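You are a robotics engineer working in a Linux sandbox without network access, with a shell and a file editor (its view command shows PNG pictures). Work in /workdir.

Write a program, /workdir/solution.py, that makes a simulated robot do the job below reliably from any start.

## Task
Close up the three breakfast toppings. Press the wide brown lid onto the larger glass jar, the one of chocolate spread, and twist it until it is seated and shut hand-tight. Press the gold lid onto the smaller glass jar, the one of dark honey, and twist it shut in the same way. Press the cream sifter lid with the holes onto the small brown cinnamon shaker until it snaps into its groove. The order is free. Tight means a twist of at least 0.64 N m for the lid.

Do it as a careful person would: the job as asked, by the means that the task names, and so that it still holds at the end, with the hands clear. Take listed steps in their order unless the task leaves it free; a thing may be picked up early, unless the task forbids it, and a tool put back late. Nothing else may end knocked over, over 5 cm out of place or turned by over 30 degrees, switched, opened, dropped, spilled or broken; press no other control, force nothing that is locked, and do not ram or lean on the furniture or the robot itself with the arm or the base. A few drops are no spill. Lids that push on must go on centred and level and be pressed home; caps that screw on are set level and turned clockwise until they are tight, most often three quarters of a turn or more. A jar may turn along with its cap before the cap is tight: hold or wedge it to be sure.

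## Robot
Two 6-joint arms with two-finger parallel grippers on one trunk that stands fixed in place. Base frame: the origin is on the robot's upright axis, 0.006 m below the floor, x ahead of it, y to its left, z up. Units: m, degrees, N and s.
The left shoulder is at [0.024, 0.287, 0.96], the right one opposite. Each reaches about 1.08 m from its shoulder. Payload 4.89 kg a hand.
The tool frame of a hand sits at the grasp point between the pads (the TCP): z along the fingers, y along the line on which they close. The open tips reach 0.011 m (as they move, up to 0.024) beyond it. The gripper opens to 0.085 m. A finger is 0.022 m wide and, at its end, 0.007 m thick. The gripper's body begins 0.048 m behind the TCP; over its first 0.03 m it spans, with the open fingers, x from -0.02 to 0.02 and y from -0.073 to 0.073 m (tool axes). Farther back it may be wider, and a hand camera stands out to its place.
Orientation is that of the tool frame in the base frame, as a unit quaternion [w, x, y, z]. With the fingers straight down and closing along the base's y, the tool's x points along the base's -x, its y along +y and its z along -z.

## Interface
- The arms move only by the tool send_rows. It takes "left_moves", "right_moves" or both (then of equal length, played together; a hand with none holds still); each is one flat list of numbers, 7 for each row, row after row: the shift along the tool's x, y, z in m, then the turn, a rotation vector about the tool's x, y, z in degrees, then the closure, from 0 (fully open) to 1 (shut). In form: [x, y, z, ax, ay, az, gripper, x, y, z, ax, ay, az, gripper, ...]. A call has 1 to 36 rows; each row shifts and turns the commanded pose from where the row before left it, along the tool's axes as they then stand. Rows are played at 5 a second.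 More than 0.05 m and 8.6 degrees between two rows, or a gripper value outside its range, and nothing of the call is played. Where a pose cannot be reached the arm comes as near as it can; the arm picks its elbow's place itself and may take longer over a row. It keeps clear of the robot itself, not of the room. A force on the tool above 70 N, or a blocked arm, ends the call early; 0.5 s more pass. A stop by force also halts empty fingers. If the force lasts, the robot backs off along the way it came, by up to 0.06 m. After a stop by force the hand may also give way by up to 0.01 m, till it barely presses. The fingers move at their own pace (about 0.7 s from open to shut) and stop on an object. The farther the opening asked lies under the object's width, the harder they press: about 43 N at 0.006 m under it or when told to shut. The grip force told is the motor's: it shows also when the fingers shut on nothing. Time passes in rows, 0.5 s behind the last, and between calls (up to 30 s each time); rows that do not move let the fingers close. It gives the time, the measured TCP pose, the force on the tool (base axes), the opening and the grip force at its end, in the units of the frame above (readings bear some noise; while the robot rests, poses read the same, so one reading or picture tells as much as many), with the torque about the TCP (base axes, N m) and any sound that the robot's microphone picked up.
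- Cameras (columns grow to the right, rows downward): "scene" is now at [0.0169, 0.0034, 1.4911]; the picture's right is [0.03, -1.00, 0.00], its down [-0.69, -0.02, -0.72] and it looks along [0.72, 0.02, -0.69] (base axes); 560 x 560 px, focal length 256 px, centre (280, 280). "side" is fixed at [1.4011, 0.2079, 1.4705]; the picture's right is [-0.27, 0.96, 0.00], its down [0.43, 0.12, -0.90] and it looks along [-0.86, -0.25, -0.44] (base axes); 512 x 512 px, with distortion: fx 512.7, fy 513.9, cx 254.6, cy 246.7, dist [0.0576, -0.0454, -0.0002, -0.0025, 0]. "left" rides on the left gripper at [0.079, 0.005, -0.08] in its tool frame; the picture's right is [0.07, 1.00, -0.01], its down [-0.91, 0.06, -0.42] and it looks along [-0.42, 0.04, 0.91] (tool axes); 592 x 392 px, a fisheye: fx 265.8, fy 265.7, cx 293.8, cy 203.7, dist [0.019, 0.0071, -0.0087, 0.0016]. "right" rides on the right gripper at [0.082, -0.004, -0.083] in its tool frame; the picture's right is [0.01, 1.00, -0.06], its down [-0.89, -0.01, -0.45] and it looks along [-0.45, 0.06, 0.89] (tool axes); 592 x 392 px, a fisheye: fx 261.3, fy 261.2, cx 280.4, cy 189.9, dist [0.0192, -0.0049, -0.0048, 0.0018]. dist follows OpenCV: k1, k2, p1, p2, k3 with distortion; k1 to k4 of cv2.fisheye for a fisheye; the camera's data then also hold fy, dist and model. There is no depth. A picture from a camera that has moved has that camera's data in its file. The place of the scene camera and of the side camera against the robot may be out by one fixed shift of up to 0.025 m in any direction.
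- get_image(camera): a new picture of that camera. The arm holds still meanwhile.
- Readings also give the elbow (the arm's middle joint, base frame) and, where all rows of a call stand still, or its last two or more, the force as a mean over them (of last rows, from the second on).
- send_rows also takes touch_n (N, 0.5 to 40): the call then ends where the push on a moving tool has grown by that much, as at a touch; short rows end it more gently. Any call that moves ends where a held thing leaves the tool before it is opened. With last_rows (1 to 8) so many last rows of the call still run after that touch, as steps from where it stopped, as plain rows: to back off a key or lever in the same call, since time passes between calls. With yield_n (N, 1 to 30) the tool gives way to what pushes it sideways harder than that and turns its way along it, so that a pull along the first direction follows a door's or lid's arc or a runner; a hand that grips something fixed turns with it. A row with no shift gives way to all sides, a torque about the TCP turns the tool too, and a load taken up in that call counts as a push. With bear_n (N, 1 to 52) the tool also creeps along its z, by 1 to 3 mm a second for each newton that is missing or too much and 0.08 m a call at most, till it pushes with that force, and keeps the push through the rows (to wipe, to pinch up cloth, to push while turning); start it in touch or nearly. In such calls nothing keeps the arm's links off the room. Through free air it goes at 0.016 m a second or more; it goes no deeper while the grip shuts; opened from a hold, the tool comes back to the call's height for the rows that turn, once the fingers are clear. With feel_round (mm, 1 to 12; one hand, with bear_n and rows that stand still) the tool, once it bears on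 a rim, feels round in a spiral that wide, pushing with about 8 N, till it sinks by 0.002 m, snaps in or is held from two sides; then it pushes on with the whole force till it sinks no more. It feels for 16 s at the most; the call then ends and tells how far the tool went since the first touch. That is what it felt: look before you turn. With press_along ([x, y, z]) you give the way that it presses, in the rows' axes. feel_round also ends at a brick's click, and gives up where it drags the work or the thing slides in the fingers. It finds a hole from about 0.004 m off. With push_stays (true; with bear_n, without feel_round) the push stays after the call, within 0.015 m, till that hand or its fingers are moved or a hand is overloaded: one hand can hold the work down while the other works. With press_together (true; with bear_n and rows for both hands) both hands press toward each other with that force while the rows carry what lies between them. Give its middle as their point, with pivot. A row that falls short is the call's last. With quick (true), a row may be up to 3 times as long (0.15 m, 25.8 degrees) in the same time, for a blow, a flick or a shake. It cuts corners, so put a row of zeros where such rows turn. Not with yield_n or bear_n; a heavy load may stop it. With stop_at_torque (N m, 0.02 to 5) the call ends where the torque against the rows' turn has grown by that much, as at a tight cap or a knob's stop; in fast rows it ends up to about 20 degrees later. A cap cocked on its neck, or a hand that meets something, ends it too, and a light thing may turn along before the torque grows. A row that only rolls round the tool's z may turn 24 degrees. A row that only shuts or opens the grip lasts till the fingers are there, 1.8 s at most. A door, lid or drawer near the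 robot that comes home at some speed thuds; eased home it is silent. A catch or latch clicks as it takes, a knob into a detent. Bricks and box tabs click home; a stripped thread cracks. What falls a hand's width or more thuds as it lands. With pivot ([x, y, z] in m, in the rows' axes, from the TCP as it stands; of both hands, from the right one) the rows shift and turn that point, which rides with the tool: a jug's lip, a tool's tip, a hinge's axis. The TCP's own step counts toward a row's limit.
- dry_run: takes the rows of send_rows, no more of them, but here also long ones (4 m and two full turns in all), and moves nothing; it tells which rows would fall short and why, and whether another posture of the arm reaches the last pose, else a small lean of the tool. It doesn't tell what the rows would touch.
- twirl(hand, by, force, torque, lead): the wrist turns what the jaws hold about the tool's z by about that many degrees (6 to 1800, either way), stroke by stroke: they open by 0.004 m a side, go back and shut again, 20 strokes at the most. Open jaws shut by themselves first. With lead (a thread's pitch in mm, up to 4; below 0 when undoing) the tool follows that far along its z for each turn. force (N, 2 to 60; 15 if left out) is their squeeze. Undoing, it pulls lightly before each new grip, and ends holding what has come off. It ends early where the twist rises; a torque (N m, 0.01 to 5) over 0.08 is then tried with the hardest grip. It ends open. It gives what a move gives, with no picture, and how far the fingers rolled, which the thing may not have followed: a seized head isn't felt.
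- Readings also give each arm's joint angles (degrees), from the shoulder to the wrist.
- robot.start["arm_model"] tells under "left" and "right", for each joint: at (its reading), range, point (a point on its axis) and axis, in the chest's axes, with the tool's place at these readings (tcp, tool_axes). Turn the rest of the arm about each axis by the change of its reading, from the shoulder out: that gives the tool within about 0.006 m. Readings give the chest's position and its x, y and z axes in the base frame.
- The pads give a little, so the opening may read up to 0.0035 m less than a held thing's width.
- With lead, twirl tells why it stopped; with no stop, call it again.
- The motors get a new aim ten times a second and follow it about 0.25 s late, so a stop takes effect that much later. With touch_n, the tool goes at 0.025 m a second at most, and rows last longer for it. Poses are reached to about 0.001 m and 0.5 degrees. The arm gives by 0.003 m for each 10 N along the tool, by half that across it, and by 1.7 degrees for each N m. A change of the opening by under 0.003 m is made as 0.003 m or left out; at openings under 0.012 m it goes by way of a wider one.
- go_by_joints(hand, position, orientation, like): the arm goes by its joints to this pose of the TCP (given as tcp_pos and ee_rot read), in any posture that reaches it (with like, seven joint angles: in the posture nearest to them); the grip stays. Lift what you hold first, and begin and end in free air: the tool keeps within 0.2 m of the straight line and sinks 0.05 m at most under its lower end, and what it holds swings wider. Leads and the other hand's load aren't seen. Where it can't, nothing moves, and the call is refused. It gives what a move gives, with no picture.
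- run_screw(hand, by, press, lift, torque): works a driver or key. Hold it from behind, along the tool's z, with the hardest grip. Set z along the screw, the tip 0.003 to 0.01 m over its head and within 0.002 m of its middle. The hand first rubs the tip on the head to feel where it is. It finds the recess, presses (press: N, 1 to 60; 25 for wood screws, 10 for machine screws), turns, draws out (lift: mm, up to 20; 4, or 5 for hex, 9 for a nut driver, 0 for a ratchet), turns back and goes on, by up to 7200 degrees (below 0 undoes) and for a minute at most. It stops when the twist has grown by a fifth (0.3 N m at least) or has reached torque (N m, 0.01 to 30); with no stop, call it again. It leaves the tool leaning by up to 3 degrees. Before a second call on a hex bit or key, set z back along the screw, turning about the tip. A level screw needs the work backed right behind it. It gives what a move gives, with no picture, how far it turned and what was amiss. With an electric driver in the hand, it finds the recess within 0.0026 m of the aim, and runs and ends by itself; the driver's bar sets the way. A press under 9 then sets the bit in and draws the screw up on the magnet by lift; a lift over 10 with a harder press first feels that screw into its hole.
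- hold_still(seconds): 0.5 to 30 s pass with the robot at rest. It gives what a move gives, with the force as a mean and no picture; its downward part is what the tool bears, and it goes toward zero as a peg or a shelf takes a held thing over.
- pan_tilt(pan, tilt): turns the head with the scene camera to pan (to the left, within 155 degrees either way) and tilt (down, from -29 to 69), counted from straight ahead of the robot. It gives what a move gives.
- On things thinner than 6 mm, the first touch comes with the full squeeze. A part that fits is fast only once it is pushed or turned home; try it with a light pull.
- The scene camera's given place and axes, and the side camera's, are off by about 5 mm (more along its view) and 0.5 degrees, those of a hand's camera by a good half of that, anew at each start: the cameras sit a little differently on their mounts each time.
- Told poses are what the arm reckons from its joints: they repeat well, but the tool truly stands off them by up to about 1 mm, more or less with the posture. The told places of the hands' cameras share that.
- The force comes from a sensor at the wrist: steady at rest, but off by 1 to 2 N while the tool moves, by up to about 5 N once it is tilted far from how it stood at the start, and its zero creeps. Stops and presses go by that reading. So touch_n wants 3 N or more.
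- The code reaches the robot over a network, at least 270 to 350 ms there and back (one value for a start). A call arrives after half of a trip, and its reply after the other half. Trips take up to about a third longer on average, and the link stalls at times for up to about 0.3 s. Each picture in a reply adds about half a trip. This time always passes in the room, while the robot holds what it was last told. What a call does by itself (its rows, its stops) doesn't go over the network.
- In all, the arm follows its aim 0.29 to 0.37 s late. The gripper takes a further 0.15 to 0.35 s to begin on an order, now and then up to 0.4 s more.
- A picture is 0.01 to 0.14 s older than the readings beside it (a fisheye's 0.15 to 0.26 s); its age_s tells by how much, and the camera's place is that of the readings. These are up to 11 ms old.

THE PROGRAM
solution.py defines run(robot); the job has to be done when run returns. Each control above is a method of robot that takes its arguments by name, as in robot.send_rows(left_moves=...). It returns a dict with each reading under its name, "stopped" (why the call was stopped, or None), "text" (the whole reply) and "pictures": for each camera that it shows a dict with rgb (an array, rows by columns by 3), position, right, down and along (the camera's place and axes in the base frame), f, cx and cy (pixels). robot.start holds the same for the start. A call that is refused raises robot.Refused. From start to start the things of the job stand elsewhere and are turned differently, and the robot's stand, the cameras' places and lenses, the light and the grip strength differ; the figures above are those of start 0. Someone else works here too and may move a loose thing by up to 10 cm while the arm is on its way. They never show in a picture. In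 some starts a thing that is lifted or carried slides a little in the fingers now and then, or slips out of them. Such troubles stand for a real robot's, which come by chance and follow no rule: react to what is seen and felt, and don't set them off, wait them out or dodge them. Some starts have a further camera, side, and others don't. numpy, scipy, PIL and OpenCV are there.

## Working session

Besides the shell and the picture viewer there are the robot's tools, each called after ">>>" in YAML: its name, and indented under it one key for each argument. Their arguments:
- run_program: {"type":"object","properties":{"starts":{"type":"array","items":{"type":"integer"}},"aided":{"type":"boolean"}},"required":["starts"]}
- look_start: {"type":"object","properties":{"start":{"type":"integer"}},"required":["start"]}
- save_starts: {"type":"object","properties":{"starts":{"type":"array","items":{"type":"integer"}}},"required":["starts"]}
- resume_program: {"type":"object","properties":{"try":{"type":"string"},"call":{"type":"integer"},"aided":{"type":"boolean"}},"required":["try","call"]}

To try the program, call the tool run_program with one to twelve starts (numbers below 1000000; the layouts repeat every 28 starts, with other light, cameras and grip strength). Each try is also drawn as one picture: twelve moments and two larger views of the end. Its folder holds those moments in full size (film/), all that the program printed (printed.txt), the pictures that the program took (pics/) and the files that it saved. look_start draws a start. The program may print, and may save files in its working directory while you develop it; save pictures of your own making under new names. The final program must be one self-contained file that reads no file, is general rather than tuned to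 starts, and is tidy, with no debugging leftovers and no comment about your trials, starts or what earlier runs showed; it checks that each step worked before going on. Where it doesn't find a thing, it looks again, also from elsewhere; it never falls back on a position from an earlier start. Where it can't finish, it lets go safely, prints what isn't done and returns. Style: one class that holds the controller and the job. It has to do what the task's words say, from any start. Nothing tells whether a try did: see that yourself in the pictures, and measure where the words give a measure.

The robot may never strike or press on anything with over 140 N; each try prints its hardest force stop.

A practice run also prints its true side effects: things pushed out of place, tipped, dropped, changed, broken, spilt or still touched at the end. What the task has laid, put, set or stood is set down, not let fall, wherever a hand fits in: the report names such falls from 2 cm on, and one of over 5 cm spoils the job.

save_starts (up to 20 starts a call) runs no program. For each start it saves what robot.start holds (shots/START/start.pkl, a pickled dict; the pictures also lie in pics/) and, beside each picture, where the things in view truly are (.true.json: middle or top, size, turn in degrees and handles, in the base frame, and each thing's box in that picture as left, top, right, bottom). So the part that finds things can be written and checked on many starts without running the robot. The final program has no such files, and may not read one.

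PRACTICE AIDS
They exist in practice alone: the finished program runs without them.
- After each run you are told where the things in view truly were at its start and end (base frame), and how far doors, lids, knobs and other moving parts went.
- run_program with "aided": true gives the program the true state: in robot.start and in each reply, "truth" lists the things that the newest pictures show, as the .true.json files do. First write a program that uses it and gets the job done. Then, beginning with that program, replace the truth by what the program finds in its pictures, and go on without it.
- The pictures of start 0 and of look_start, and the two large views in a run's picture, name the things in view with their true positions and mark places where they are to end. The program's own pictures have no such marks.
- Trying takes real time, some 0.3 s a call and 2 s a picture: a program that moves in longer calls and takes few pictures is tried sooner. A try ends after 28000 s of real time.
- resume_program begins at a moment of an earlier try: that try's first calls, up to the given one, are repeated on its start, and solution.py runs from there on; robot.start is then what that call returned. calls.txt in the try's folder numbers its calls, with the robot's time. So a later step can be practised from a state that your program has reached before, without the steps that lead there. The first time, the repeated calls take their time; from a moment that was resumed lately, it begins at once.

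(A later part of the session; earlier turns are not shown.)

```bash
cd /workdir/dev && wc -l p*.py && cat p1_cam.py
```

```text
  260 p1_cam.py
  134 p2_map.py
  141 p3_find.py
  643 p4_job.py
   29 p9_log.py
 1207 total
"""Closes the chocolate-spread jar, the honey jar and the cinnamon shaker.

The hand cameras are calibrated on the speckled counter, which also gives the counter's height
and a map of what stands on it. Each jar is held from the side by the left hand while the right
hand sets its lid on and twists it tight. The sifter lid is pressed on until it snaps.
Lengths are in metres and angles in degrees.
"""
import itertools
from types import SimpleNamespace

import cv2
import numpy as np
from scipy import ndimage
from scipy.optimize import least_squares, minimize
from scipy.spatial.transform import Rotation

HANDS = ("left", "right")
UP = np.array([0.0, 0.0, 1.0])
FULL_GAP = 0.085


# ---------------------------------------------------------------- geometry

def turned(vector):
    """Rotation matrix of a rotation vector."""
    return Rotation.from_rotvec(np.asarray(vector, float), degrees=True).as_matrix()


def turn_between(first, second):
    """Rotation vector, in the first frame's axes, that leads to the second frame."""
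    return Rotation.from_matrix(first.T @ second).as_rotvec(degrees=True)


def toward(heading):
    """Level unit vector of a heading."""
    angle = np.radians(heading)
    return np.stack([np.cos(angle), np.sin(angle), np.zeros_like(angle)], -1)


def heading_of(vector):
    return float(np.degrees(np.arctan2(vector[1], vector[0])))


def near_angle(angle, middle):
    """The same direction, within half a turn of a middle."""
    return middle + (angle - middle + 180.0) % 360.0 - 180.0


def top_frame(heading, lean=0.0, lean_heading=None):
    """Fingers down, with the camera behind the hand and looking toward the heading.

    The fingers may lean toward a second heading, or else toward the camera's side.
    """
    swing = turned(lean * toward((heading + 180.0 if lean_heading is None else lean_heading) - 90.0))
    return swing @ np.column_stack([-toward(heading), toward(heading + 90.0), -UP])


def side_frame(heading):
    """Fingers nearly level toward the heading, with the camera on top."""
    return top_frame(heading + 180.0, 75.0)


def swing_and_heading(frame):
    """Splits a frame into the fingers' lean, as a rotation vector, and a top frame's heading."""
    axis = np.cross(-UP, frame[:, 2])
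    sine = np.linalg.norm(axis) + 1e-12
    swing = axis / sine * np.degrees(np.arctan2(sine, -frame[2, 2]))
    return swing, heading_of(-(turned(-swing) @ frame)[:, 0])


def box_points(xs, ys, zs, spacing):
    """Points that fill a box."""
    lines = [np.linspace(a, b, int(np.ceil(abs(b - a) / spacing)) + 1) for a, b in (xs, ys, zs)]
    return np.stack(np.meshgrid(*lines, indexing="ij"), -1).reshape(-1, 3)


def tip_reach(gap):
    """How far the fingertips reach beyond the TCP at an opening."""
    return float(np.interp(gap, [0.0, 0.045, 0.06, 0.07, 0.0765, 0.085],
                           [0.024, 0.0225, 0.0198, 0.017, 0.0146, 0.011]))


def gripper_boxes(gap):
    """The gripper as boxes in the tool frame: palm, then pad and links of each finger."""
    half, tip = gap / 2, tip_reach(gap)
    boxes = [((-0.02, 0.02), (-0.042, 0.042), (-0.09, -0.046))]
    for side in (-1, 1):
        boxes += [((-0.011, 0.011), (side * half, side * (half + 0.013)), (tip - 0.038, tip)),
                  ((-0.018, 0.018), (side * half, side * (half + 0.03)), (-0.09, tip - 0.04)),
                  ((-0.019, 0.019), (side * (half - 0.012), side * half), (-0.09, tip - 0.05))]
    return boxes


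def level_grid(xs, ys, z):
    """Points of a level grid; rows follow x and columns y."""
    x, y = np.meshgrid(xs, ys, indexing="ij")
    return np.stack([x, y, np.full_like(x, z)], -1).astype(np.float32)


# ---------------------------------------------------------------- cameras

def lens_curve(view, angle):
    square = angle * angle
    k = view.dist
    return angle * (1 + square * (k[0] + square * (k[1] + square * (k[2] + square * k[3]))))


def project(view, points):
    """Pixels at which a view shows points of the base frame."""
    kind = points.dtype
    local = (points - view.position.astype(kind)) @ view.axes.astype(kind)
    off = np.hypot(local[..., 0], local[..., 1]) + 1e-9
    angle = np.minimum(np.arctan2(off, local[..., 2]), 1.45)
    bent = np.tan(angle) if view.dist is None else lens_curve(view, angle)
    return view.centre.astype(kind) + view.focal.astype(kind) * local[..., :2] * (bent / off)[..., None]


def rays(view, pixels):
    """Unit rays of pixels, in the camera's own axes."""
    flat = (pixels - view.centre) / view.focal
    bent = np.linalg.norm(flat, axis=-1, keepdims=True) + 1e-9
    angle = np.arctan(bent)
    if view.dist is not None:
        for _ in range(8):
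            angle += bent - lens_curve(view, angle)
    return np.concatenate([flat / bent * np.sin(angle), np.cos(angle)], -1)


def sample(image, pixels):
    """Values of an image at pixels that come as a two-dimensional array."""
    return cv2.remap(image, pixels.astype(np.float32), None, cv2.INTER_LINEAR)


def make_view(camera, picture, tcp=None, tool=None, gap=None):
    """A picture with its camera's data and a mask of the pixels that show the room."""
    fisheye = picture.get("model") == "fisheye"
    view = SimpleNamespace(
        camera=camera, rgb=np.asarray(picture["rgb"], np.float32), tcp=tcp, tool=tool, gap=gap,
        told_position=np.array(picture["position"], float),
        told_axes=np.column_stack([picture["right"], picture["down"], picture["along"]]),
        focal=np.array([picture["f"], picture.get("fy", picture["f"])], float),
        centre=np.array([picture["cx"], picture["cy"]], float),
        dist=[float(k) for k in picture["dist"]] if fisheye else None)
    correct_view(view, np.zeros(6))
    return view


def corrected_pose(view, mount):
    """The camera's place and axes with the shift and turn of its mount applied."""
    return view.told_position + view.told_axes @ mount[:3], view.told_axes @ turned(mount[3:])


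def correct_view(view, mount):
    view.position, view.axes = corrected_pose(view, mount)
    seen = np.ones(view.rgb.shape[:2], np.uint8)
    if view.dist is not None:
        rows, columns = np.indices(seen.shape)
        off_centre = np.hypot(columns - view.centre[0], rows - view.centre[1]) / view.focal[0]
        seen[off_centre > 1.09] = 0
    if view.tcp is not None:
        for box in gripper_boxes(view.gap):
            corners = project(view, view.tcp + box_points(*box, 0.02) @ view.tool.T)
            cv2.fillConvexPoly(seen, cv2.convexHull(corners.round().astype(np.int32)), 0)
    margin = 5 if mount.any() else 21
    view.seen = cv2.erode(seen, np.ones((margin, margin), np.uint8), borderValue=0).astype(np.float32)


def blur(image, sigma):
    return cv2.GaussianBlur(image, (0, 0), sigma)


def speckle(view, grid, fine, coarse):
    """The counter's pattern on a level grid as a view shows it, and where it shows it."""
    pixels = project(view, grid)
    shade = np.log(sample(view.rgb.mean(2), pixels) + 25.0)
    distance = np.linalg.norm(grid - view.position.astype(np.float32), axis=-1)
    steep = view.position[2] - grid[..., 2] > 0.4 * distance
    return blur(shade, fine) - blur(shade, coarse), (sample(view.seen, pixels) > 0.99) & steep


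def rough_counter_height(views):
    """The level at which the views agree best on what they show."""
    lowest = min(view.position[2] for view in views)
    levels = np.arange(lowest - 0.65, lowest - 0.15, 0.004)
    scores = []
    for level in levels:
        grid = level_grid(np.arange(0.35, 0.9, 0.004), np.arange(-0.5, 0.5, 0.004), level)
        patterns = [speckle(view, grid, 1.2, 5.0) for view in views]
        signs = [np.tanh(pattern / 0.05) * ndimage.binary_erosion(shown, iterations=4)
                 for pattern, shown in patterns]
        scores.append(sum((a * b).sum() for a, b in itertools.combinations(signs, 2)))
    return float(levels[np.argmax(scores)])


def match_counter(views, level, search):
    """Spots of the counter that two views both show, as (view, view, rays, rays)."""
    cell, half = 0.00125, 12
    grid = level_grid(np.arange(0.33, 1.05, cell), np.arange(-0.62, 0.62, cell), level)
    patterns = [speckle(view, grid, 0.9, 5.0) for view in views]
    reach = half + search
    inside = [ndimage.minimum_filter(shown, 2 * reach + 1, mode="constant") for _, shown in patterns]
    matches = []
    for i, j in itertools.combinations(range(len(views)), 2):
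        pairs = []
        for row, column in np.argwhere((inside[i] & inside[j])[::20, ::20]) * 20:
            patch = patterns[i][0][row - half:row + half + 1, column - half:column + half + 1]
            field = patterns[j][0][row - reach:row + reach + 1, column - reach:column + reach + 1]
            fit = cv2.matchTemplate(field, patch, cv2.TM_CCOEFF_NORMED)
            _, best, _, (c, r) = cv2.minMaxLoc(fit)
            if best > 0.8 and 0 < r < 2 * search and 0 < c < 2 * search:
                shift = [r - search + peak_offset(*fit[r - 1:r + 2, c]),
                         c - search + peak_offset(*fit[r, c - 1:c + 2]), 0.0]
                pairs.append((grid[row, column], grid[row, column] + cell * np.array(shift)))
        if len(pairs) >= 6:
            pairs = np.array(pairs, float)
            matches.append((i, j, rays(views[i], project(views[i], pairs[:, 0])),
                            rays(views[j], project(views[j], pairs[:, 1]))))
    return matches


def peak_offset(before, peak, after):
    """Where a parabola through three neighbouring values peaks, in steps from the middle one."""
    return 0.5 * (before - after) / np.minimum(before - 2 * peak + after, -1e-9)


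def calibrate(views, level, touched=False):
    """Fits both camera mounts and the counter's height; also gives the median misfit."""
    def misfits(values):
        poses = []
        for view, play in zip(views, values[13:].reshape(-1, 3)):
            first = 6 * HANDS.index(view.camera)
            position, axes = corrected_pose(view, values[first:first + 6] * scale)
            poses.append((position + 0.001 * play, axes))

        def on_counter(index, directions):
            position, axes = poses[index]
            lines = directions @ axes.T
            return position[:2] + lines[:, :2] * (0.001 * values[12] - position[2]) / lines[:, 2:]

        errors = [(on_counter(i, a) - on_counter(j, b)).ravel() / 0.0004 for i, j, a, b in matches]
        return np.concatenate(errors)

    def cost(values):
        errors = misfits(values)
        return np.concatenate([np.sign(errors) * np.sqrt(np.log1p(errors ** 2)),
                               values[:12], [(values[12] - told) * 100.0 * touched], values[13:] * 8.0])

    scale = np.array([0.001] * 3 + [0.1] * 3)
    told = 1000 * level
    values = np.concatenate([np.zeros(12), [told], np.zeros(3 * len(views))])
    for search in (5,) if touched else (18, 5):
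        matches = match_counter(views, level, search)
        if not matches:
            return None, level, np.inf
        values = least_squares(cost, values, max_nfev=30).x
        level = 0.001 * values[12]
        mounts = {hand: values[6 * i:6 * i + 6] * scale for i, hand in enumerate(HANDS)}
        for view in views:
            correct_view(view, mounts[view.camera])
    return mounts, level, 0.0004 * float(np.median(np.abs(misfits(values))))
```

```bash
cd /workdir/dev && cat p2_map.py p3_find.py
```

```text
from p1_cam import *  # dev


# ---------------------------------------------------------------- what stands on the counter

MAP_CELL = 0.005
MAP_X = np.arange(0.3, 1.1, MAP_CELL)
MAP_Y = np.arange(-0.65, 0.65, MAP_CELL)
MAP_Z = np.arange(0.0, 0.25, MAP_CELL)
MAP_PLACES = level_grid(MAP_X, MAP_Y, 0.0)[..., :2]
MAP_TOP = 0.16


def bare_counter(views, level):
    """For each view, the cells of the counter whose pattern another view confirms."""
    cell = 0.00125
    xs, ys = np.arange(0.3, 1.2, cell), np.arange(-0.7, 0.7, cell)
    grid = level_grid(xs, ys, level)
    patterns = [speckle(view, grid, 1.1, 2.2) for view in views]
    signs = [np.tanh(pattern / 0.015) for pattern, _ in patterns]
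    powers = [blur(sign ** 2, 3.5) for sign in signs]
    masks = np.zeros((len(views),) + grid.shape[:2], np.uint8)
    for i, j in itertools.combinations(range(len(views)), 2):
        if np.linalg.norm((views[i].position - views[j].position)[:2]) > 0.1:
            likeness = 2 * blur(signs[i] * signs[j], 3.5) / (powers[i] + powers[j] + 0.2)
            agree = ((likeness > 0.55) & patterns[i][1] & patterns[j][1]).astype(np.uint8)
            masks[[i, j]] |= cv2.morphologyEx(agree, cv2.MORPH_OPEN, round_kernel(8))
    patches, _ = ndimage.label(masks.any(0))
    counter = (np.bincount(patches.ravel())[patches] * cell ** 2 > 0.004) & (patches > 0)
    return masks * counter, np.array([xs[0], ys[0]]), cell


def round_kernel(radius):
    return cv2.getStructuringElement(cv2.MORPH_ELLIPSE, (2 * radius + 1, 2 * radius + 1))


def island_weights(views, level):
    """How much each cell of the map looks like the middle of a small thing on the counter."""
    masks, corner, cell = bare_counter(views, level)
    bare = sample(masks.max(0), ((MAP_PLACES - corner) / cell)[..., ::-1]).astype(np.float32)
    around, within = (cv2.filter2D(bare, -1, ring_kernel(*ring)) for ring in ((0.05, 0.09), (0.0, 0.02)))
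    return np.clip(0.3 + 2.0 * around, 0.0, 1.0) * (1.0 - 0.7 * within)


def ring_kernel(inner, outer):
    """Takes the mean over a ring of map cells."""
    offsets = np.arange(-20, 21) * MAP_CELL
    distance = np.hypot(offsets[:, None], offsets)
    ring = (distance >= inner) & (distance <= outer)
    return (ring / ring.sum()).astype(np.float32)


def front_edge(free):
    """The x of the counter's straight front edge in each column of the map."""
    ys, xs = MAP_Y[free.any(0)], MAP_X[free.argmax(0)[free.any(0)]]
    lines = [np.polyfit(ys[[i, j]], xs[[i, j]], 1) for i, j in itertools.combinations(range(0, len(ys), 8), 2)]
    return np.polyval(max(lines, key=lambda line: (np.abs(np.polyval(line, ys) - xs) < 0.006).sum()), MAP_Y)


def clutter_map(views, level, known):
    """Maps where the counter is free, and an upper bound of the heights of what stands on it.

    Space is free where bare counter shows through it. The known things, given as
    (place, radius), are left out.
    """
    masks, corner, cell = bare_counter(views, level)
    free = sample(masks.max(0), ((MAP_PLACES - corner) / cell)[..., ::-1])
    inland = MAP_X[:, None] > front_edge(free) + 0.02
    for place, radius in known:
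        free[np.linalg.norm(MAP_PLACES - place, axis=-1) < radius + 0.015] = 1
    free = cv2.morphologyEx(free, cv2.MORPH_CLOSE, round_kernel(1)) * inland
    solid = (1 - free) * inland
    overhang = cv2.dilate(solid, round_kernel(3))
    heights = np.zeros(free.shape, np.float32)
    for height in np.arange(0.0, MAP_TOP, MAP_CELL):
        solid = cv2.dilate(solid, round_kernel(1)) & overhang
        for view, mask in zip(views, masks):
            above = view.position[2] - level
            if above > height + 0.03:
                ends = view.position[:2] + (MAP_PLACES - view.position[:2]) * above / (above - height)
                solid[sample(mask, ((ends - corner) / cell)[..., ::-1]) > 0] = 0
        solid = cv2.morphologyEx(solid, cv2.MORPH_OPEN, round_kernel(1 if height < 0.025 else 3))
        heights[solid > 0] = height + MAP_CELL
    return free > 0, heights


def look_up(table, points):
    """Values of a flat or a spatial map at points, whose heights count from the counter."""
    corner = np.array([MAP_X[0], MAP_Y[0], 0.0])[:table.ndim]
    cells = np.rint((points[..., :table.ndim] - corner) / MAP_CELL).astype(int)
    return table[tuple(np.moveaxis(np.clip(cells, 0, np.array(table.shape) - 1), -1, 0))]


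def distance_field(heights):
    """The distance from the mapped things, for each cell of the space over the counter."""
    return ndimage.distance_transform_edt(MAP_Z >= heights[..., None], sampling=MAP_CELL)


def hand_body(gap):
    """Balls that stand for a hand with its camera and wrist: centres in the tool frame, radii."""
    camera = ((0.06, 0.1), (-0.02, 0.02), (-0.115, -0.075))
    corners = np.concatenate([box_points(*box, 0.022) for box in gripper_boxes(gap) + [camera]])
    wrist = np.outer(np.arange(0.11, 0.29, 0.02), -UP)
    return np.concatenate([corners, wrist]), np.repeat([0.0, 0.042], [len(corners), len(wrist)])


def hand_room(field, positions, frame, gap=FULL_GAP):
    """How far a hand keeps from the things, for TCP positions counted from the counter."""
    centres, radii = hand_body(gap)
    return (look_up(field, positions[..., None, :] + centres @ frame.T) - radii).min(-1)


def way_costs(toll, start):
    """The least cost of a way from a cell to each cell of a grid, given each cell's toll."""
    costs = np.full(toll.shape, np.inf)
    costs[start] = 0.0
    for _ in range(2 * len(toll)):
        padded = np.pad(costs, 1, constant_values=np.inf)
        for i, j in itertools.product(range(3), repeat=2):
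            if (i, j) != (1, 1):
                before = padded[i:i + toll.shape[0], j:j + toll.shape[1]]
                costs = np.minimum(costs, before + np.hypot(i - 1, j - 1) * toll)
    return costs


def cheapest_way(costs, goal):
    """The cells of the cheapest way to a goal."""
    padded = np.pad(costs, 1, constant_values=np.inf)
    way = [goal]
    while costs[way[-1]] > 0:
        i, j = way[-1]
        step = np.unravel_index(padded[i:i + 3, j:j + 3].argmin(), (3, 3))
        way.append((i + step[0] - 1, j + step[1] - 1))
    return way[::-1]
from p2_map import *  # dev


# ---------------------------------------------------------------- finding the round things

def looks(circles, tints, glass=False, edge=0.35):
    """How a round thing looks from above.

    The circles (radius, height) make its outline. The first bounds the coloured disc; in glass,
    the others narrow the sight of it. A tint is brightness, redness and yellowness, as logarithms
    against the counter, with spreads. The outline lies where the tint has faded to `edge`.
    """
    return SimpleNamespace(circles=np.array(circles), tints=np.array(tints, np.float32), glass=glass, edge=edge)


def job_things():
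    """The vessels, each with its lid, in nominal sizes.

    width is what the fingers find, grip the TCP's height over the foot, and overlap how far
    a shut lid reaches under the rim.
    """
    def thing(name, radius, height, width, **more):
        return SimpleNamespace(name=name, radius=radius, height=height, width=width, place=None, **more)

    def vessel(*sizes, **more):
        return thing(*sizes, home=None, lid_on=False, shut=False, **more)

    sifter = thing("sifter lid", 0.033, 0.015, 0.061, grip=0.0265, overlap=0.0045, looks=looks(
        [(0.0305, 0.0145), (0.0325, 0.002)], [((0.6, 0.16, 0.08), (0.25, 0.11, 0.1))]))
    brown = thing("brown lid", 0.037, 0.02, 0.073, grip=0.02, overlap=0.016, looks=looks(
        [(0.0362, 0.019), (0.0367, 0.0)], [((-0.03, 0.23, 0.19), (0.22, 0.06, 0.1))]))
    gold = thing("gold lid", 0.03, 0.014, 0.0595, grip=0.0225, overlap=0.01, looks=looks(
        [(0.0293, 0.013), (0.0298, 0.0)], [((0.0, 0.11, 0.56), (0.35, 0.08, 0.16))]))
    shaker = vessel("cinnamon shaker", 0.0315, 0.0465, 0.062, lid=sifter, looks=looks(
        [(0.0277, 0.046)], [((-1.2, 0.4, 0.23), (0.35, 0.14, 0.2))], edge=0.75))
    chocolate = vessel("chocolate-spread jar", 0.039, 0.11, 0.0775, lid=brown, grip=0.054, looks=looks(
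        [(0.0345, 0.06), (0.0295, 0.095), (0.0295, 0.11)],
        [((-0.65, 0.32, 0.18), (0.22, 0.13, 0.2)), ((-0.42, 0.12, 0.02), (0.22, 0.07, 0.07))], glass=True))
    honey = vessel("honey jar", 0.035, 0.096, 0.0695, lid=gold, grip=0.047, looks=looks(
        [(0.031, 0.045), (0.0232, 0.083), (0.0232, 0.096)],
        [((-1.1, 0.34, -0.05), (0.25, 0.16, 0.08)), ((-0.62, 0.07, -0.05), (0.22, 0.06, 0.06))], glass=True))
    return shaker, chocolate, honey


COUNTER_SPREAD = np.array([0.3, 0.04, 0.07], np.float32)
AROUND = toward(np.arange(0.0, 360.0, 3.0))


def add_tint(view, level):
    """Gives a view the tint of each of its pixels."""
    shade = np.log(view.rgb + 10.0)
    tint = np.stack([shade.mean(2), shade[..., 0] - shade[..., 1], shade[..., 1] - shade[..., 2]], -1)
    grid = level_grid(np.arange(0.46, 1.0, 0.005), np.arange(-0.55, 0.5, 0.005), level)
    pixels = project(view, grid)
    distance = np.where(sample(view.seen, pixels) > 0.99, np.linalg.norm(grid - view.position, axis=-1), np.inf)
    view.tint = tint - np.median(sample(tint, pixels)[distance <= 2 * distance.min()], axis=0)


def likeness(model, tint):
    """How well tints fit a thing, from 0 to 1."""
    misses = [(((tint - np.float32(mean)) / np.float32(spread)) ** 2).sum(-1) for mean, spread in model.tints]
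    return np.exp(-0.25 * np.min(misses, axis=0))


def candidates(model, views, level, allowed):
    """The likeliest places of a thing, best first; `allowed` weighs the cells of the map."""
    radius, height = model.circles[0]
    grid = level_grid(MAP_X, MAP_Y, level + height)
    inner, outer = ring_kernel(0.0, 0.9 * radius), ring_kernel(1.25 * radius, 1.7 * radius)
    total, weight = 0.0, 0.15
    for view in views:
        pixels = project(view, grid)
        seen = sample(view.seen, pixels)
        like = sample(blur(likeness(model, view.tint), 1.5), pixels) * seen
        steep = (view.position[2] - grid[..., 2]) / np.linalg.norm(grid - view.position, axis=-1)
        total += steep ** 4 * cv2.filter2D(like, -1, inner - 0.7 * outer)
        weight += steep ** 4 * cv2.filter2D(seen, -1, inner)
    score = total / weight * allowed
    places = []
    while score.max() > 0.1 and len(places) < 3:
        places.append(MAP_PLACES[np.unravel_index(score.argmax(), score.shape)].astype(float))
        score[np.linalg.norm(MAP_PLACES - places[-1], axis=-1) < 0.05] = 0.0
    return places


def outline(model, foot, axes, eye, grow):
    """Points of a thing's outline as seen from a place, and their outward directions."""
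    outward = AROUND @ axes.T
    radii, heights = model.circles.T
    spread = (radii - (outward @ (eye - foot))[:, None]) / (axes[:, 2] @ (eye - foot) - heights)
    which = spread.argmin(1) if model.glass else spread.argmax(1)
    return foot + outward * (radii[which, None] + grow) + heights[which, None] * axes[:, 2], outward


def edges_near(model, view, points, outward, width):
    """The nearest strong edge on the line through each point: its offset and its strength."""
    offsets = np.arange(-0.012, 0.01201, 0.0002)
    pixels = project(view, points[:, None] + offsets[:, None] * outward[:, None])
    tint = sample(view.tint, pixels) / COUNTER_SPREAD
    own = np.median(tint[:, 20:45], axis=(0, 1))
    share = ndimage.gaussian_filter1d(tint @ own / (own @ own), 0.8, 0, mode="wrap")
    strength = np.maximum(-ndimage.gaussian_filter1d(np.tanh((share - model.edge) / 0.3), 2.5, 1, order=1), 0.0)
    strength *= sample(view.seen, pixels) > 0.99
    rows = np.arange(len(points))
    peaks = strength * (strength == ndimage.maximum_filter1d(strength, 3, axis=1))
    best = 1 + (np.sqrt(peaks) * np.exp(-0.5 * (offsets / width) ** 2))[:, 1:-1].argmax(1)
    fine = np.clip(peak_offset(*(strength[rows, best + i] for i in (-1, 0, 1))), -0.5, 0.5)
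    return offsets[best] + 0.0002 * fine, strength[rows, best]


def fit_outline(model, view, foot, axes, free, grow=0.0):
    """Fits a thing's outline, starting from a pose.

    `free` tells how far the shift (3), the tilt about y and the radius may well be off.
    `support` in the result is the share of the outline that lies on an edge.
    """
    def posed(values):
        values = values * free
        tilted = axes @ turned([0.0, values[3], 0.0])
        return foot + axes @ values[:3], tilted, view.position, grow + values[4]

    def misses(values):
        return ((outline(model, *posed(values))[0] - view.position) * normals).sum(1)

    def cost(values):
        errors = misses(values) / (0.3 * width)
        return np.concatenate([weights * np.sign(errors) * np.sqrt(np.log1p(errors ** 2)), values])

    values = np.zeros(5)
    for width in (0.006, 0.004, 0.002, 0.0012, 0.001):
        points, outward = outline(model, *posed(values))
        offsets, strength = edges_near(model, view, points, outward, width)
        sights = points + offsets[:, None] * outward - view.position
        normals = np.cross(sights, np.cross(posed(values)[1][:, 2], outward))
        normals /= (normals * outward).sum(1, keepdims=True)
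        weights = np.clip(strength / 0.08, 0.0, 1.0)
        values = least_squares(cost, values, method="lm").x
    place, tilted, _, grown = posed(values)
    return SimpleNamespace(foot=place, axes=tilted, tilt=values[3] * free[3], grow=grown,
                           support=float(np.mean(weights * (np.abs(misses(values)) < 0.0007))),
                           edges=points + offsets[:, None] * outward, normals=normals, weights=weights)
```

```bash
cd /workdir/dev && sed -n 1,330p p4_job.py
```

```text
from p3_find import *  # dev


# ---------------------------------------------------------------- the robot and the job

# x, y, height, heading, outward lean: together these views cover the counter from many sides
OUTLOOKS = {
    "left": [(0.52, 0.14, 0.17, 70, 0), (0.48, 0.30, 0.21, 0, 0), (0.49, 0.42, 0.22, -70, 0),
             (0.62, 0.29, 0.20, -80, 0), (0.70, 0.14, 0.19, -150, 20)],
    "right": [(0.52, -0.33, 0.20, 0, 0), (0.60, -0.08, 0.17, -50, 0), (0.76, 0.0, 0.20, 15, 10),
              (0.72, -0.32, 0.17, 70, 0), (0.83, -0.2, 0.19, 135, 15), (0.85, 0.0, 0.19, 165, 35)]}
REST_PLACES = {"left": (0.55, 0.4), "right": (0.52, -0.5)}
TRAVEL_HEIGHT = 0.16
OVER_HOLDING_HAND = 0.22
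MOST_STRETCH = 0.80
HALF_STROKE = 32.0
TIGHT_ENOUGH = 0.64
TIGHT_AIM = 0.95


class Breakfast:
    """Drives both arms and closes the three toppings. A step that fails raises RuntimeError."""

    def __init__(self, robot):
        self.robot = robot
        self.reading = robot.start
        self.shoulders = {hand: np.add(robot.start["chest position"], robot.start["arm_model"][hand]["point"][0])
                          for hand in HANDS}
        self.closure = dict.fromkeys(HANDS, 0.0)
        self.middle_heading = {"left": -10.0, "right": 15.0}
        self.left_is_sideways = False
        self.mounts = dict.fromkeys(HANDS, np.zeros(6))
        self.level = None
        self.free = None
        self.clutter = None
        self.eyes = {}
        self.close_views = []
        self.shaker, *self.jars = self.vessels = job_things()
        self.things = [vessel.lid for vessel in self.vessels] + list(self.vessels)
        self.way_out = None
        self.loads = {}
        self.sounds = []

    # ------------------------------------------------------------ readings

    def call(self, control, **arguments):
        self.reading = getattr(self.robot, control)(**arguments)
        self.sounds.append(str(self.reading.get("heard", "")))
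        return self.reading["stopped"]

    def position(self, hand):
        return np.array(self.reading[f"{hand}_tcp_pos"], float)

    def height(self, hand):
        return self.position(hand)[2] - self.level

    def frame(self, hand):
        return Rotation.from_quat(np.roll(self.reading[f"{hand}_ee_rot"], -1)).as_matrix()

    def heading(self, hand):
        return near_angle(swing_and_heading(self.frame(hand))[1], self.middle_heading[hand])

    def gap(self, hand):
        return self.reading[f"{hand}_finger_gap"]

    def twist(self):
        return self.reading["right_moment"][2]

    def at(self, place, height):
        """The point at a height over a place of the counter."""
        return np.array([place[0], place[1], self.level + height])

    # ------------------------------------------------------------ moving

    def play(self, hand, steps, **options):
        """Plays steps (shift and turn) with the hand's closure; tells why they were stopped."""
        for first in range(0, len(steps), 36):
            rows = [float(value) for step in steps[first:first + 36] for value in (*step, self.closure[hand])]
            stopped = self.call("send_rows", **{f"{hand}_moves": rows}, **options)
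            if stopped:
                return stopped
        return None

    def stay(self, hand, rows, **options):
        return self.play(hand, np.zeros((rows, 6)), **options)

    def steps_through(self, hand, positions, frame, pace):
        """Steps through positions; the frame is reached at the first, within the wrist's range."""
        def unfolded(position, axes):
            swing, heading = swing_and_heading(axes)
            return np.r_[position, swing, near_angle(heading, self.middle_heading[hand])]

        axes = self.frame(hand)
        pose = unfolded(self.position(hand), axes)
        steps = []
        for goal in [unfolded(position, axes if frame is None else frame) for position in positions]:
            change = goal - pose
            count = int(np.ceil(max(np.linalg.norm(change[:3]) / pace,
                                    (np.linalg.norm(change[3:6]) + abs(change[6])) / 8.4, 1)))
            for _ in range(count):
                pose = pose + change / count
                following = turned(pose[3:6]) @ top_frame(pose[6])
                steps.append(np.r_[axes.T @ change[:3] / count, turn_between(axes, following)])
                axes = following
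        return steps

    def move(self, hand, *positions, frame=None, pace=0.04):
        """Moves through free air and checks that the hand got there."""
        stopped = self.play(hand, self.steps_through(hand, positions, frame, pace) + [np.zeros(6)])
        if stopped or np.linalg.norm(self.position(hand) - positions[-1]) > 0.01:
            raise RuntimeError(f"the {hand} hand fell short: {stopped or 'out of reach'}")

    def feel(self, hand, position, frame=None, pace=0.005, force=5.0):
        """Moves slowly and tells whether the hand touched something on the way."""
        return bool(self.play(hand, self.steps_through(hand, [position], frame, pace), touch_n=force))

    def rise(self, hand, height, pace=0.03):
        if self.height(hand) < height - 0.005:
            self.move(hand, self.at(self.position(hand), height), pace=pace)

    def travel(self, hand, position, frame):
        """Goes to a high pose, over the things on the counter."""
        self.rise(hand, min(TRAVEL_HEIGHT, position[2] - self.level))
        self.move(hand, position, frame=frame)

    def rest(self, hand):
        """Takes a hand out of the other's way."""
        if hand == "right":
            self.travel(hand, self.at(REST_PLACES[hand], 0.24), top_frame(np.clip(self.heading(hand), 0, 135)))
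        else:
            frame = side_frame(5.0) if self.left_is_sideways else top_frame(np.clip(self.heading(hand), -90, 0))
            self.travel(hand, self.at(REST_PLACES[hand], 0.3), frame)

    def open(self, hand, gap=FULL_GAP):
        self.closure[hand] = max(0.0, 1.0 - gap / FULL_GAP)
        self.stay(hand, 1)

    def shut(self, hand, thing):
        """Grips a thing and checks its width."""
        self.closure[hand] = 1.0
        self.stay(hand, 2)
        if abs(self.gap(hand) - thing.width) > 0.006:
            width = self.gap(hand)
            self.open(hand)
            raise RuntimeError(f"the fingers shut to {width:.3f} m on the {thing.name}")

    def turn_left_sideways(self):
        """Brings the left arm into the posture that holds a jar from the side."""
        if not self.left_is_sideways:
            self.rest("right")
            self.travel("left", self.at((0.5, 0.25), 0.3), top_frame(0.0))
            quaternion = np.roll(Rotation.from_matrix(side_frame(-30.0)).as_quat(), 1)
            self.call("go_by_joints", hand="left", position=self.at((0.57, 0.25), 0.3).tolist(),
                      orientation=quaternion.tolist(), like=[0, 0, 0, 90, -15, -60, -15])
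            self.left_is_sideways, self.middle_heading["left"] = True, 135.0
            self.rest("left")

    # ------------------------------------------------------------ reach and room

    def arm_plane(self, hand, positions, frame):
        """The heading of the arm's plane, and the wrist's distance and height in it."""
        wrist = positions - 0.242 * frame[:, 2] - self.shoulders[hand]
        distance = np.maximum(np.hypot(wrist[..., 0], wrist[..., 1]), 0.14)
        aside = np.arcsin(0.134 / distance) * np.sign(self.shoulders[hand][1])
        return np.degrees(np.arctan2(wrist[..., 1], wrist[..., 0]) + aside), distance * np.cos(aside), wrist[..., 2]

    def reaches(self, hand, positions, frame, most=MOST_STRETCH):
        """Whether the arm reaches poses with its elbow still bent."""
        heading, distance, height = self.arm_plane(hand, positions, frame)
        slope = np.arctan2(frame[2, 2], toward(heading) @ frame[:, 2])
        link = -0.1 if hand == "left" and self.left_is_sideways else 0.1
        stretch = np.hypot(distance + link * np.sin(slope), height - link * np.cos(slope))
        return (stretch > 0.22) & (stretch < most)

    def last_heading(self, position, frame):
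        """The farthest that the right wrist turns anticlockwise near a pose."""
        return float(self.arm_plane("right", position, frame)[0]) + 170.0

    def standing(self, *but):
        """The job's things that are known to stand on the counter, but for some."""
        return [thing for thing in self.things
                if thing.place is not None and not any(thing is other for other in but)]

    def room_field(self, *ignored):
        """The distance from the clutter and from the job's things, but for the ignored ones."""
        field = self.clutter
        for thing in self.standing(*ignored):
            aside = np.linalg.norm(MAP_PLACES - thing.place, axis=-1) - thing.radius
            over = MAP_Z - thing.looks.circles[:, 1].max()
            field = np.minimum(field, np.hypot(aside.clip(0)[..., None], over.clip(0)))
        return field

    def roomy_heading(self, thing, height, headings, wished):
        """The heading at which a hand over a thing has room, as near to a wished one as may be."""
        field, position = self.room_field(thing), np.r_[thing.place, height]
        return max(headings, key=lambda heading: min(hand_room(field, position, top_frame(heading)), 0.03)
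                   - 0.00005 * abs(heading - wished))

    def jar_frames(self, place):
        """The frames, slanted where the arm needs it, in which the right hand gets over a jar."""
        position = self.at(place, TRAVEL_HEIGHT)
        options = itertools.product((35.0, 45.0, 20.0, 0.0), (165.0, 145.0, 180.0, 125.0))
        frames = [(heading, top_frame(heading, lean)) for lean, heading in options]
        return [frame for heading, frame in frames
                if self.reaches("right", position, frame, 0.81) and heading < self.last_heading(position, frame)]

    # ------------------------------------------------------------ looking

    def view_of(self, hand, picture):
        view = make_view(hand, picture, self.position(hand), self.frame(hand), self.gap(hand))
        correct_view(view, self.mounts[hand])
        return view

    def look(self, hand):
        view = self.view_of(hand, self.robot.get_image(camera=hand)["pictures"][hand])
        add_tint(view, self.level)
        return view

    def look_round(self, hand, higher=0.0):
        """Views of the hand's side of the counter."""
        views = []
        for x, y, height, heading, lean in OUTLOOKS[hand]:
            position = self.at((x, y), height + higher)
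            self.travel(hand, position, top_frame(heading, lean, heading_of(position - self.shoulders[hand])))
            views.append(self.look(hand))
        return views

    def camera_over(self, hand, place, height, frame):
        """The TCP position that puts the camera straight over a place."""
        return self.at(place - (frame @ self.eyes[hand])[:2], height)

    def unclaimed(self, thing, near=(0.0, 0.0), within=np.inf):
        """The cells of the map near a place where no other thing of the job stands."""
        cells = np.linalg.norm(MAP_PLACES - near, axis=-1) < within
        for other in self.standing(thing):
            cells &= np.linalg.norm(MAP_PLACES - other.place, axis=-1) > 0.05
        return cells

    def spot(self, thing, view, near):
        """The place at which a view shows a thing standing near a place, or None."""
        for guess in candidates(thing.looks, [view], self.level, self.unclaimed(thing, near, 0.14)):
            fit = fit_outline(thing.looks, view, self.at(guess, 0.0), np.eye(3), [0.02, 0.02, 1e-6, 1e-6, 0.001])
            if fit.support > 0.45 and abs(fit.grow) < 0.003:
                return fit.foot[:2]
        return None

    def confirm(self, hand, thing, within):
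        """Takes another look at a thing from where the hand is, to see that it is still there."""
        before, seen = thing.place, self.spot(thing, self.look(hand), thing.place)
        if seen is not None:
            thing.place = seen
        if seen is None or np.linalg.norm(seen - before) > within:
            raise RuntimeError(f"the {thing.name} is no longer where it was")

    def close_look(self, hand, thing, guess, frame, height):
        """Follows a guess till the camera stands straight over the thing; gives its place or None."""
        for _ in range(3):
            frames = self.jar_frames(guess) if frame is None else [frame]
            if not frames or not self.reaches(hand, self.at(guess, height), frames[0], 0.81):
                return None
            position = self.camera_over(hand, guess, height, frames[0])
            if not self.reaches(hand, position, frames[0], 0.81):
                position = self.at(guess, height)
            self.travel(hand, position, frames[0])
            view = self.look(hand)
            place = self.spot(thing, view, guess)
            if place is not None and np.linalg.norm(place - guess) < 0.008:
                self.close_views.append(view)
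                return place
            if place is None:
                nearby = self.unclaimed(thing, guess, 0.14)
                place = next(iter(candidates(thing.looks, [view], self.level, nearby)), guess)
                if np.linalg.norm(place - guess) < 0.015:
                    return None
            guess = place
        return None

    def guesses(self, thing, views):
        """Where a thing may stand: on the counter, with bare counter round it."""
        return candidates(thing.looks, views, self.level, self.unclaimed(thing) * island_weights(views, self.level))

    def find(self, hand, thing, frame=None, height=TRAVEL_HEIGHT, views=None):
        """Measures where a thing stands now; where it isn't as expected, looks round for it."""
        def trials():
            if thing.place is not None:
                yield thing.place
            if views:
                yield from self.guesses(thing, views)
            yield from self.guesses(thing, self.look_round(hand, 0.02))

        for guess in trials():
            thing.place = self.close_look(hand, thing, guess, frame, height)
            if thing.place is not None:
                return
        raise RuntimeError(f"the {thing.name} is not to be seen")

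    def touch_counter(self, hand, free):
        """The counter's height as the fingertips feel it on a bare spot."""
        room = np.minimum(ndimage.distance_transform_edt(free, MAP_CELL), 0.09)
        points = np.dstack([MAP_PLACES, np.full(free.shape, self.level + TRAVEL_HEIGHT)])
        merit = room * self.reaches(hand, points, top_frame(0.0), 0.72)
        merit -= 0.02 * np.linalg.norm(points - self.position(hand), axis=-1)
        place = MAP_PLACES[np.unravel_index(merit.argmax(), merit.shape)]
        field = self.room_field()
        frame = top_frame(max(range(165, -30, -15),
                              key=lambda heading: min(hand_room(field, np.r_[place, 0.011], top_frame(heading)), 0.04)))
        self.travel(hand, self.at(place, TRAVEL_HEIGHT), frame)
        self.move(hand, self.at(place, 0.03), frame=frame, pace=0.03)
        if not self.feel(hand, self.at(place, -0.005), frame, pace=0.0015, force=4.0):
            raise RuntimeError("the counter is not where the cameras put it")
        level = self.position(hand)[2] - tip_reach(FULL_GAP)
        self.rise(hand, TRAVEL_HEIGHT)
        return level

    def survey(self):
        """Calibrates the hand cameras, measures the counter and maps what stands on it."""
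        pictures = self.robot.start["pictures"]
        first = [self.view_of(hand, pictures[hand]) for hand in HANDS]
        self.eyes = {view.camera: view.tool.T @ (view.position - view.tcp) for view in first}
        self.level = rough_counter_height(first + [make_view("scene", pictures["scene"])])
        self.rest("right")
        views = self.look_round("left")
        self.rest("left")
        views += self.look_round("right")
        self.adopt_calibration(views, touched=False)
        weights = island_weights(views, self.level)
        for thing in self.things:
            thing.place = next(iter(candidates(thing.looks, views, self.level, self.unclaimed(thing) * weights)), None)
            if thing.looks.glass:
                self.find("right", thing, views=views)
```

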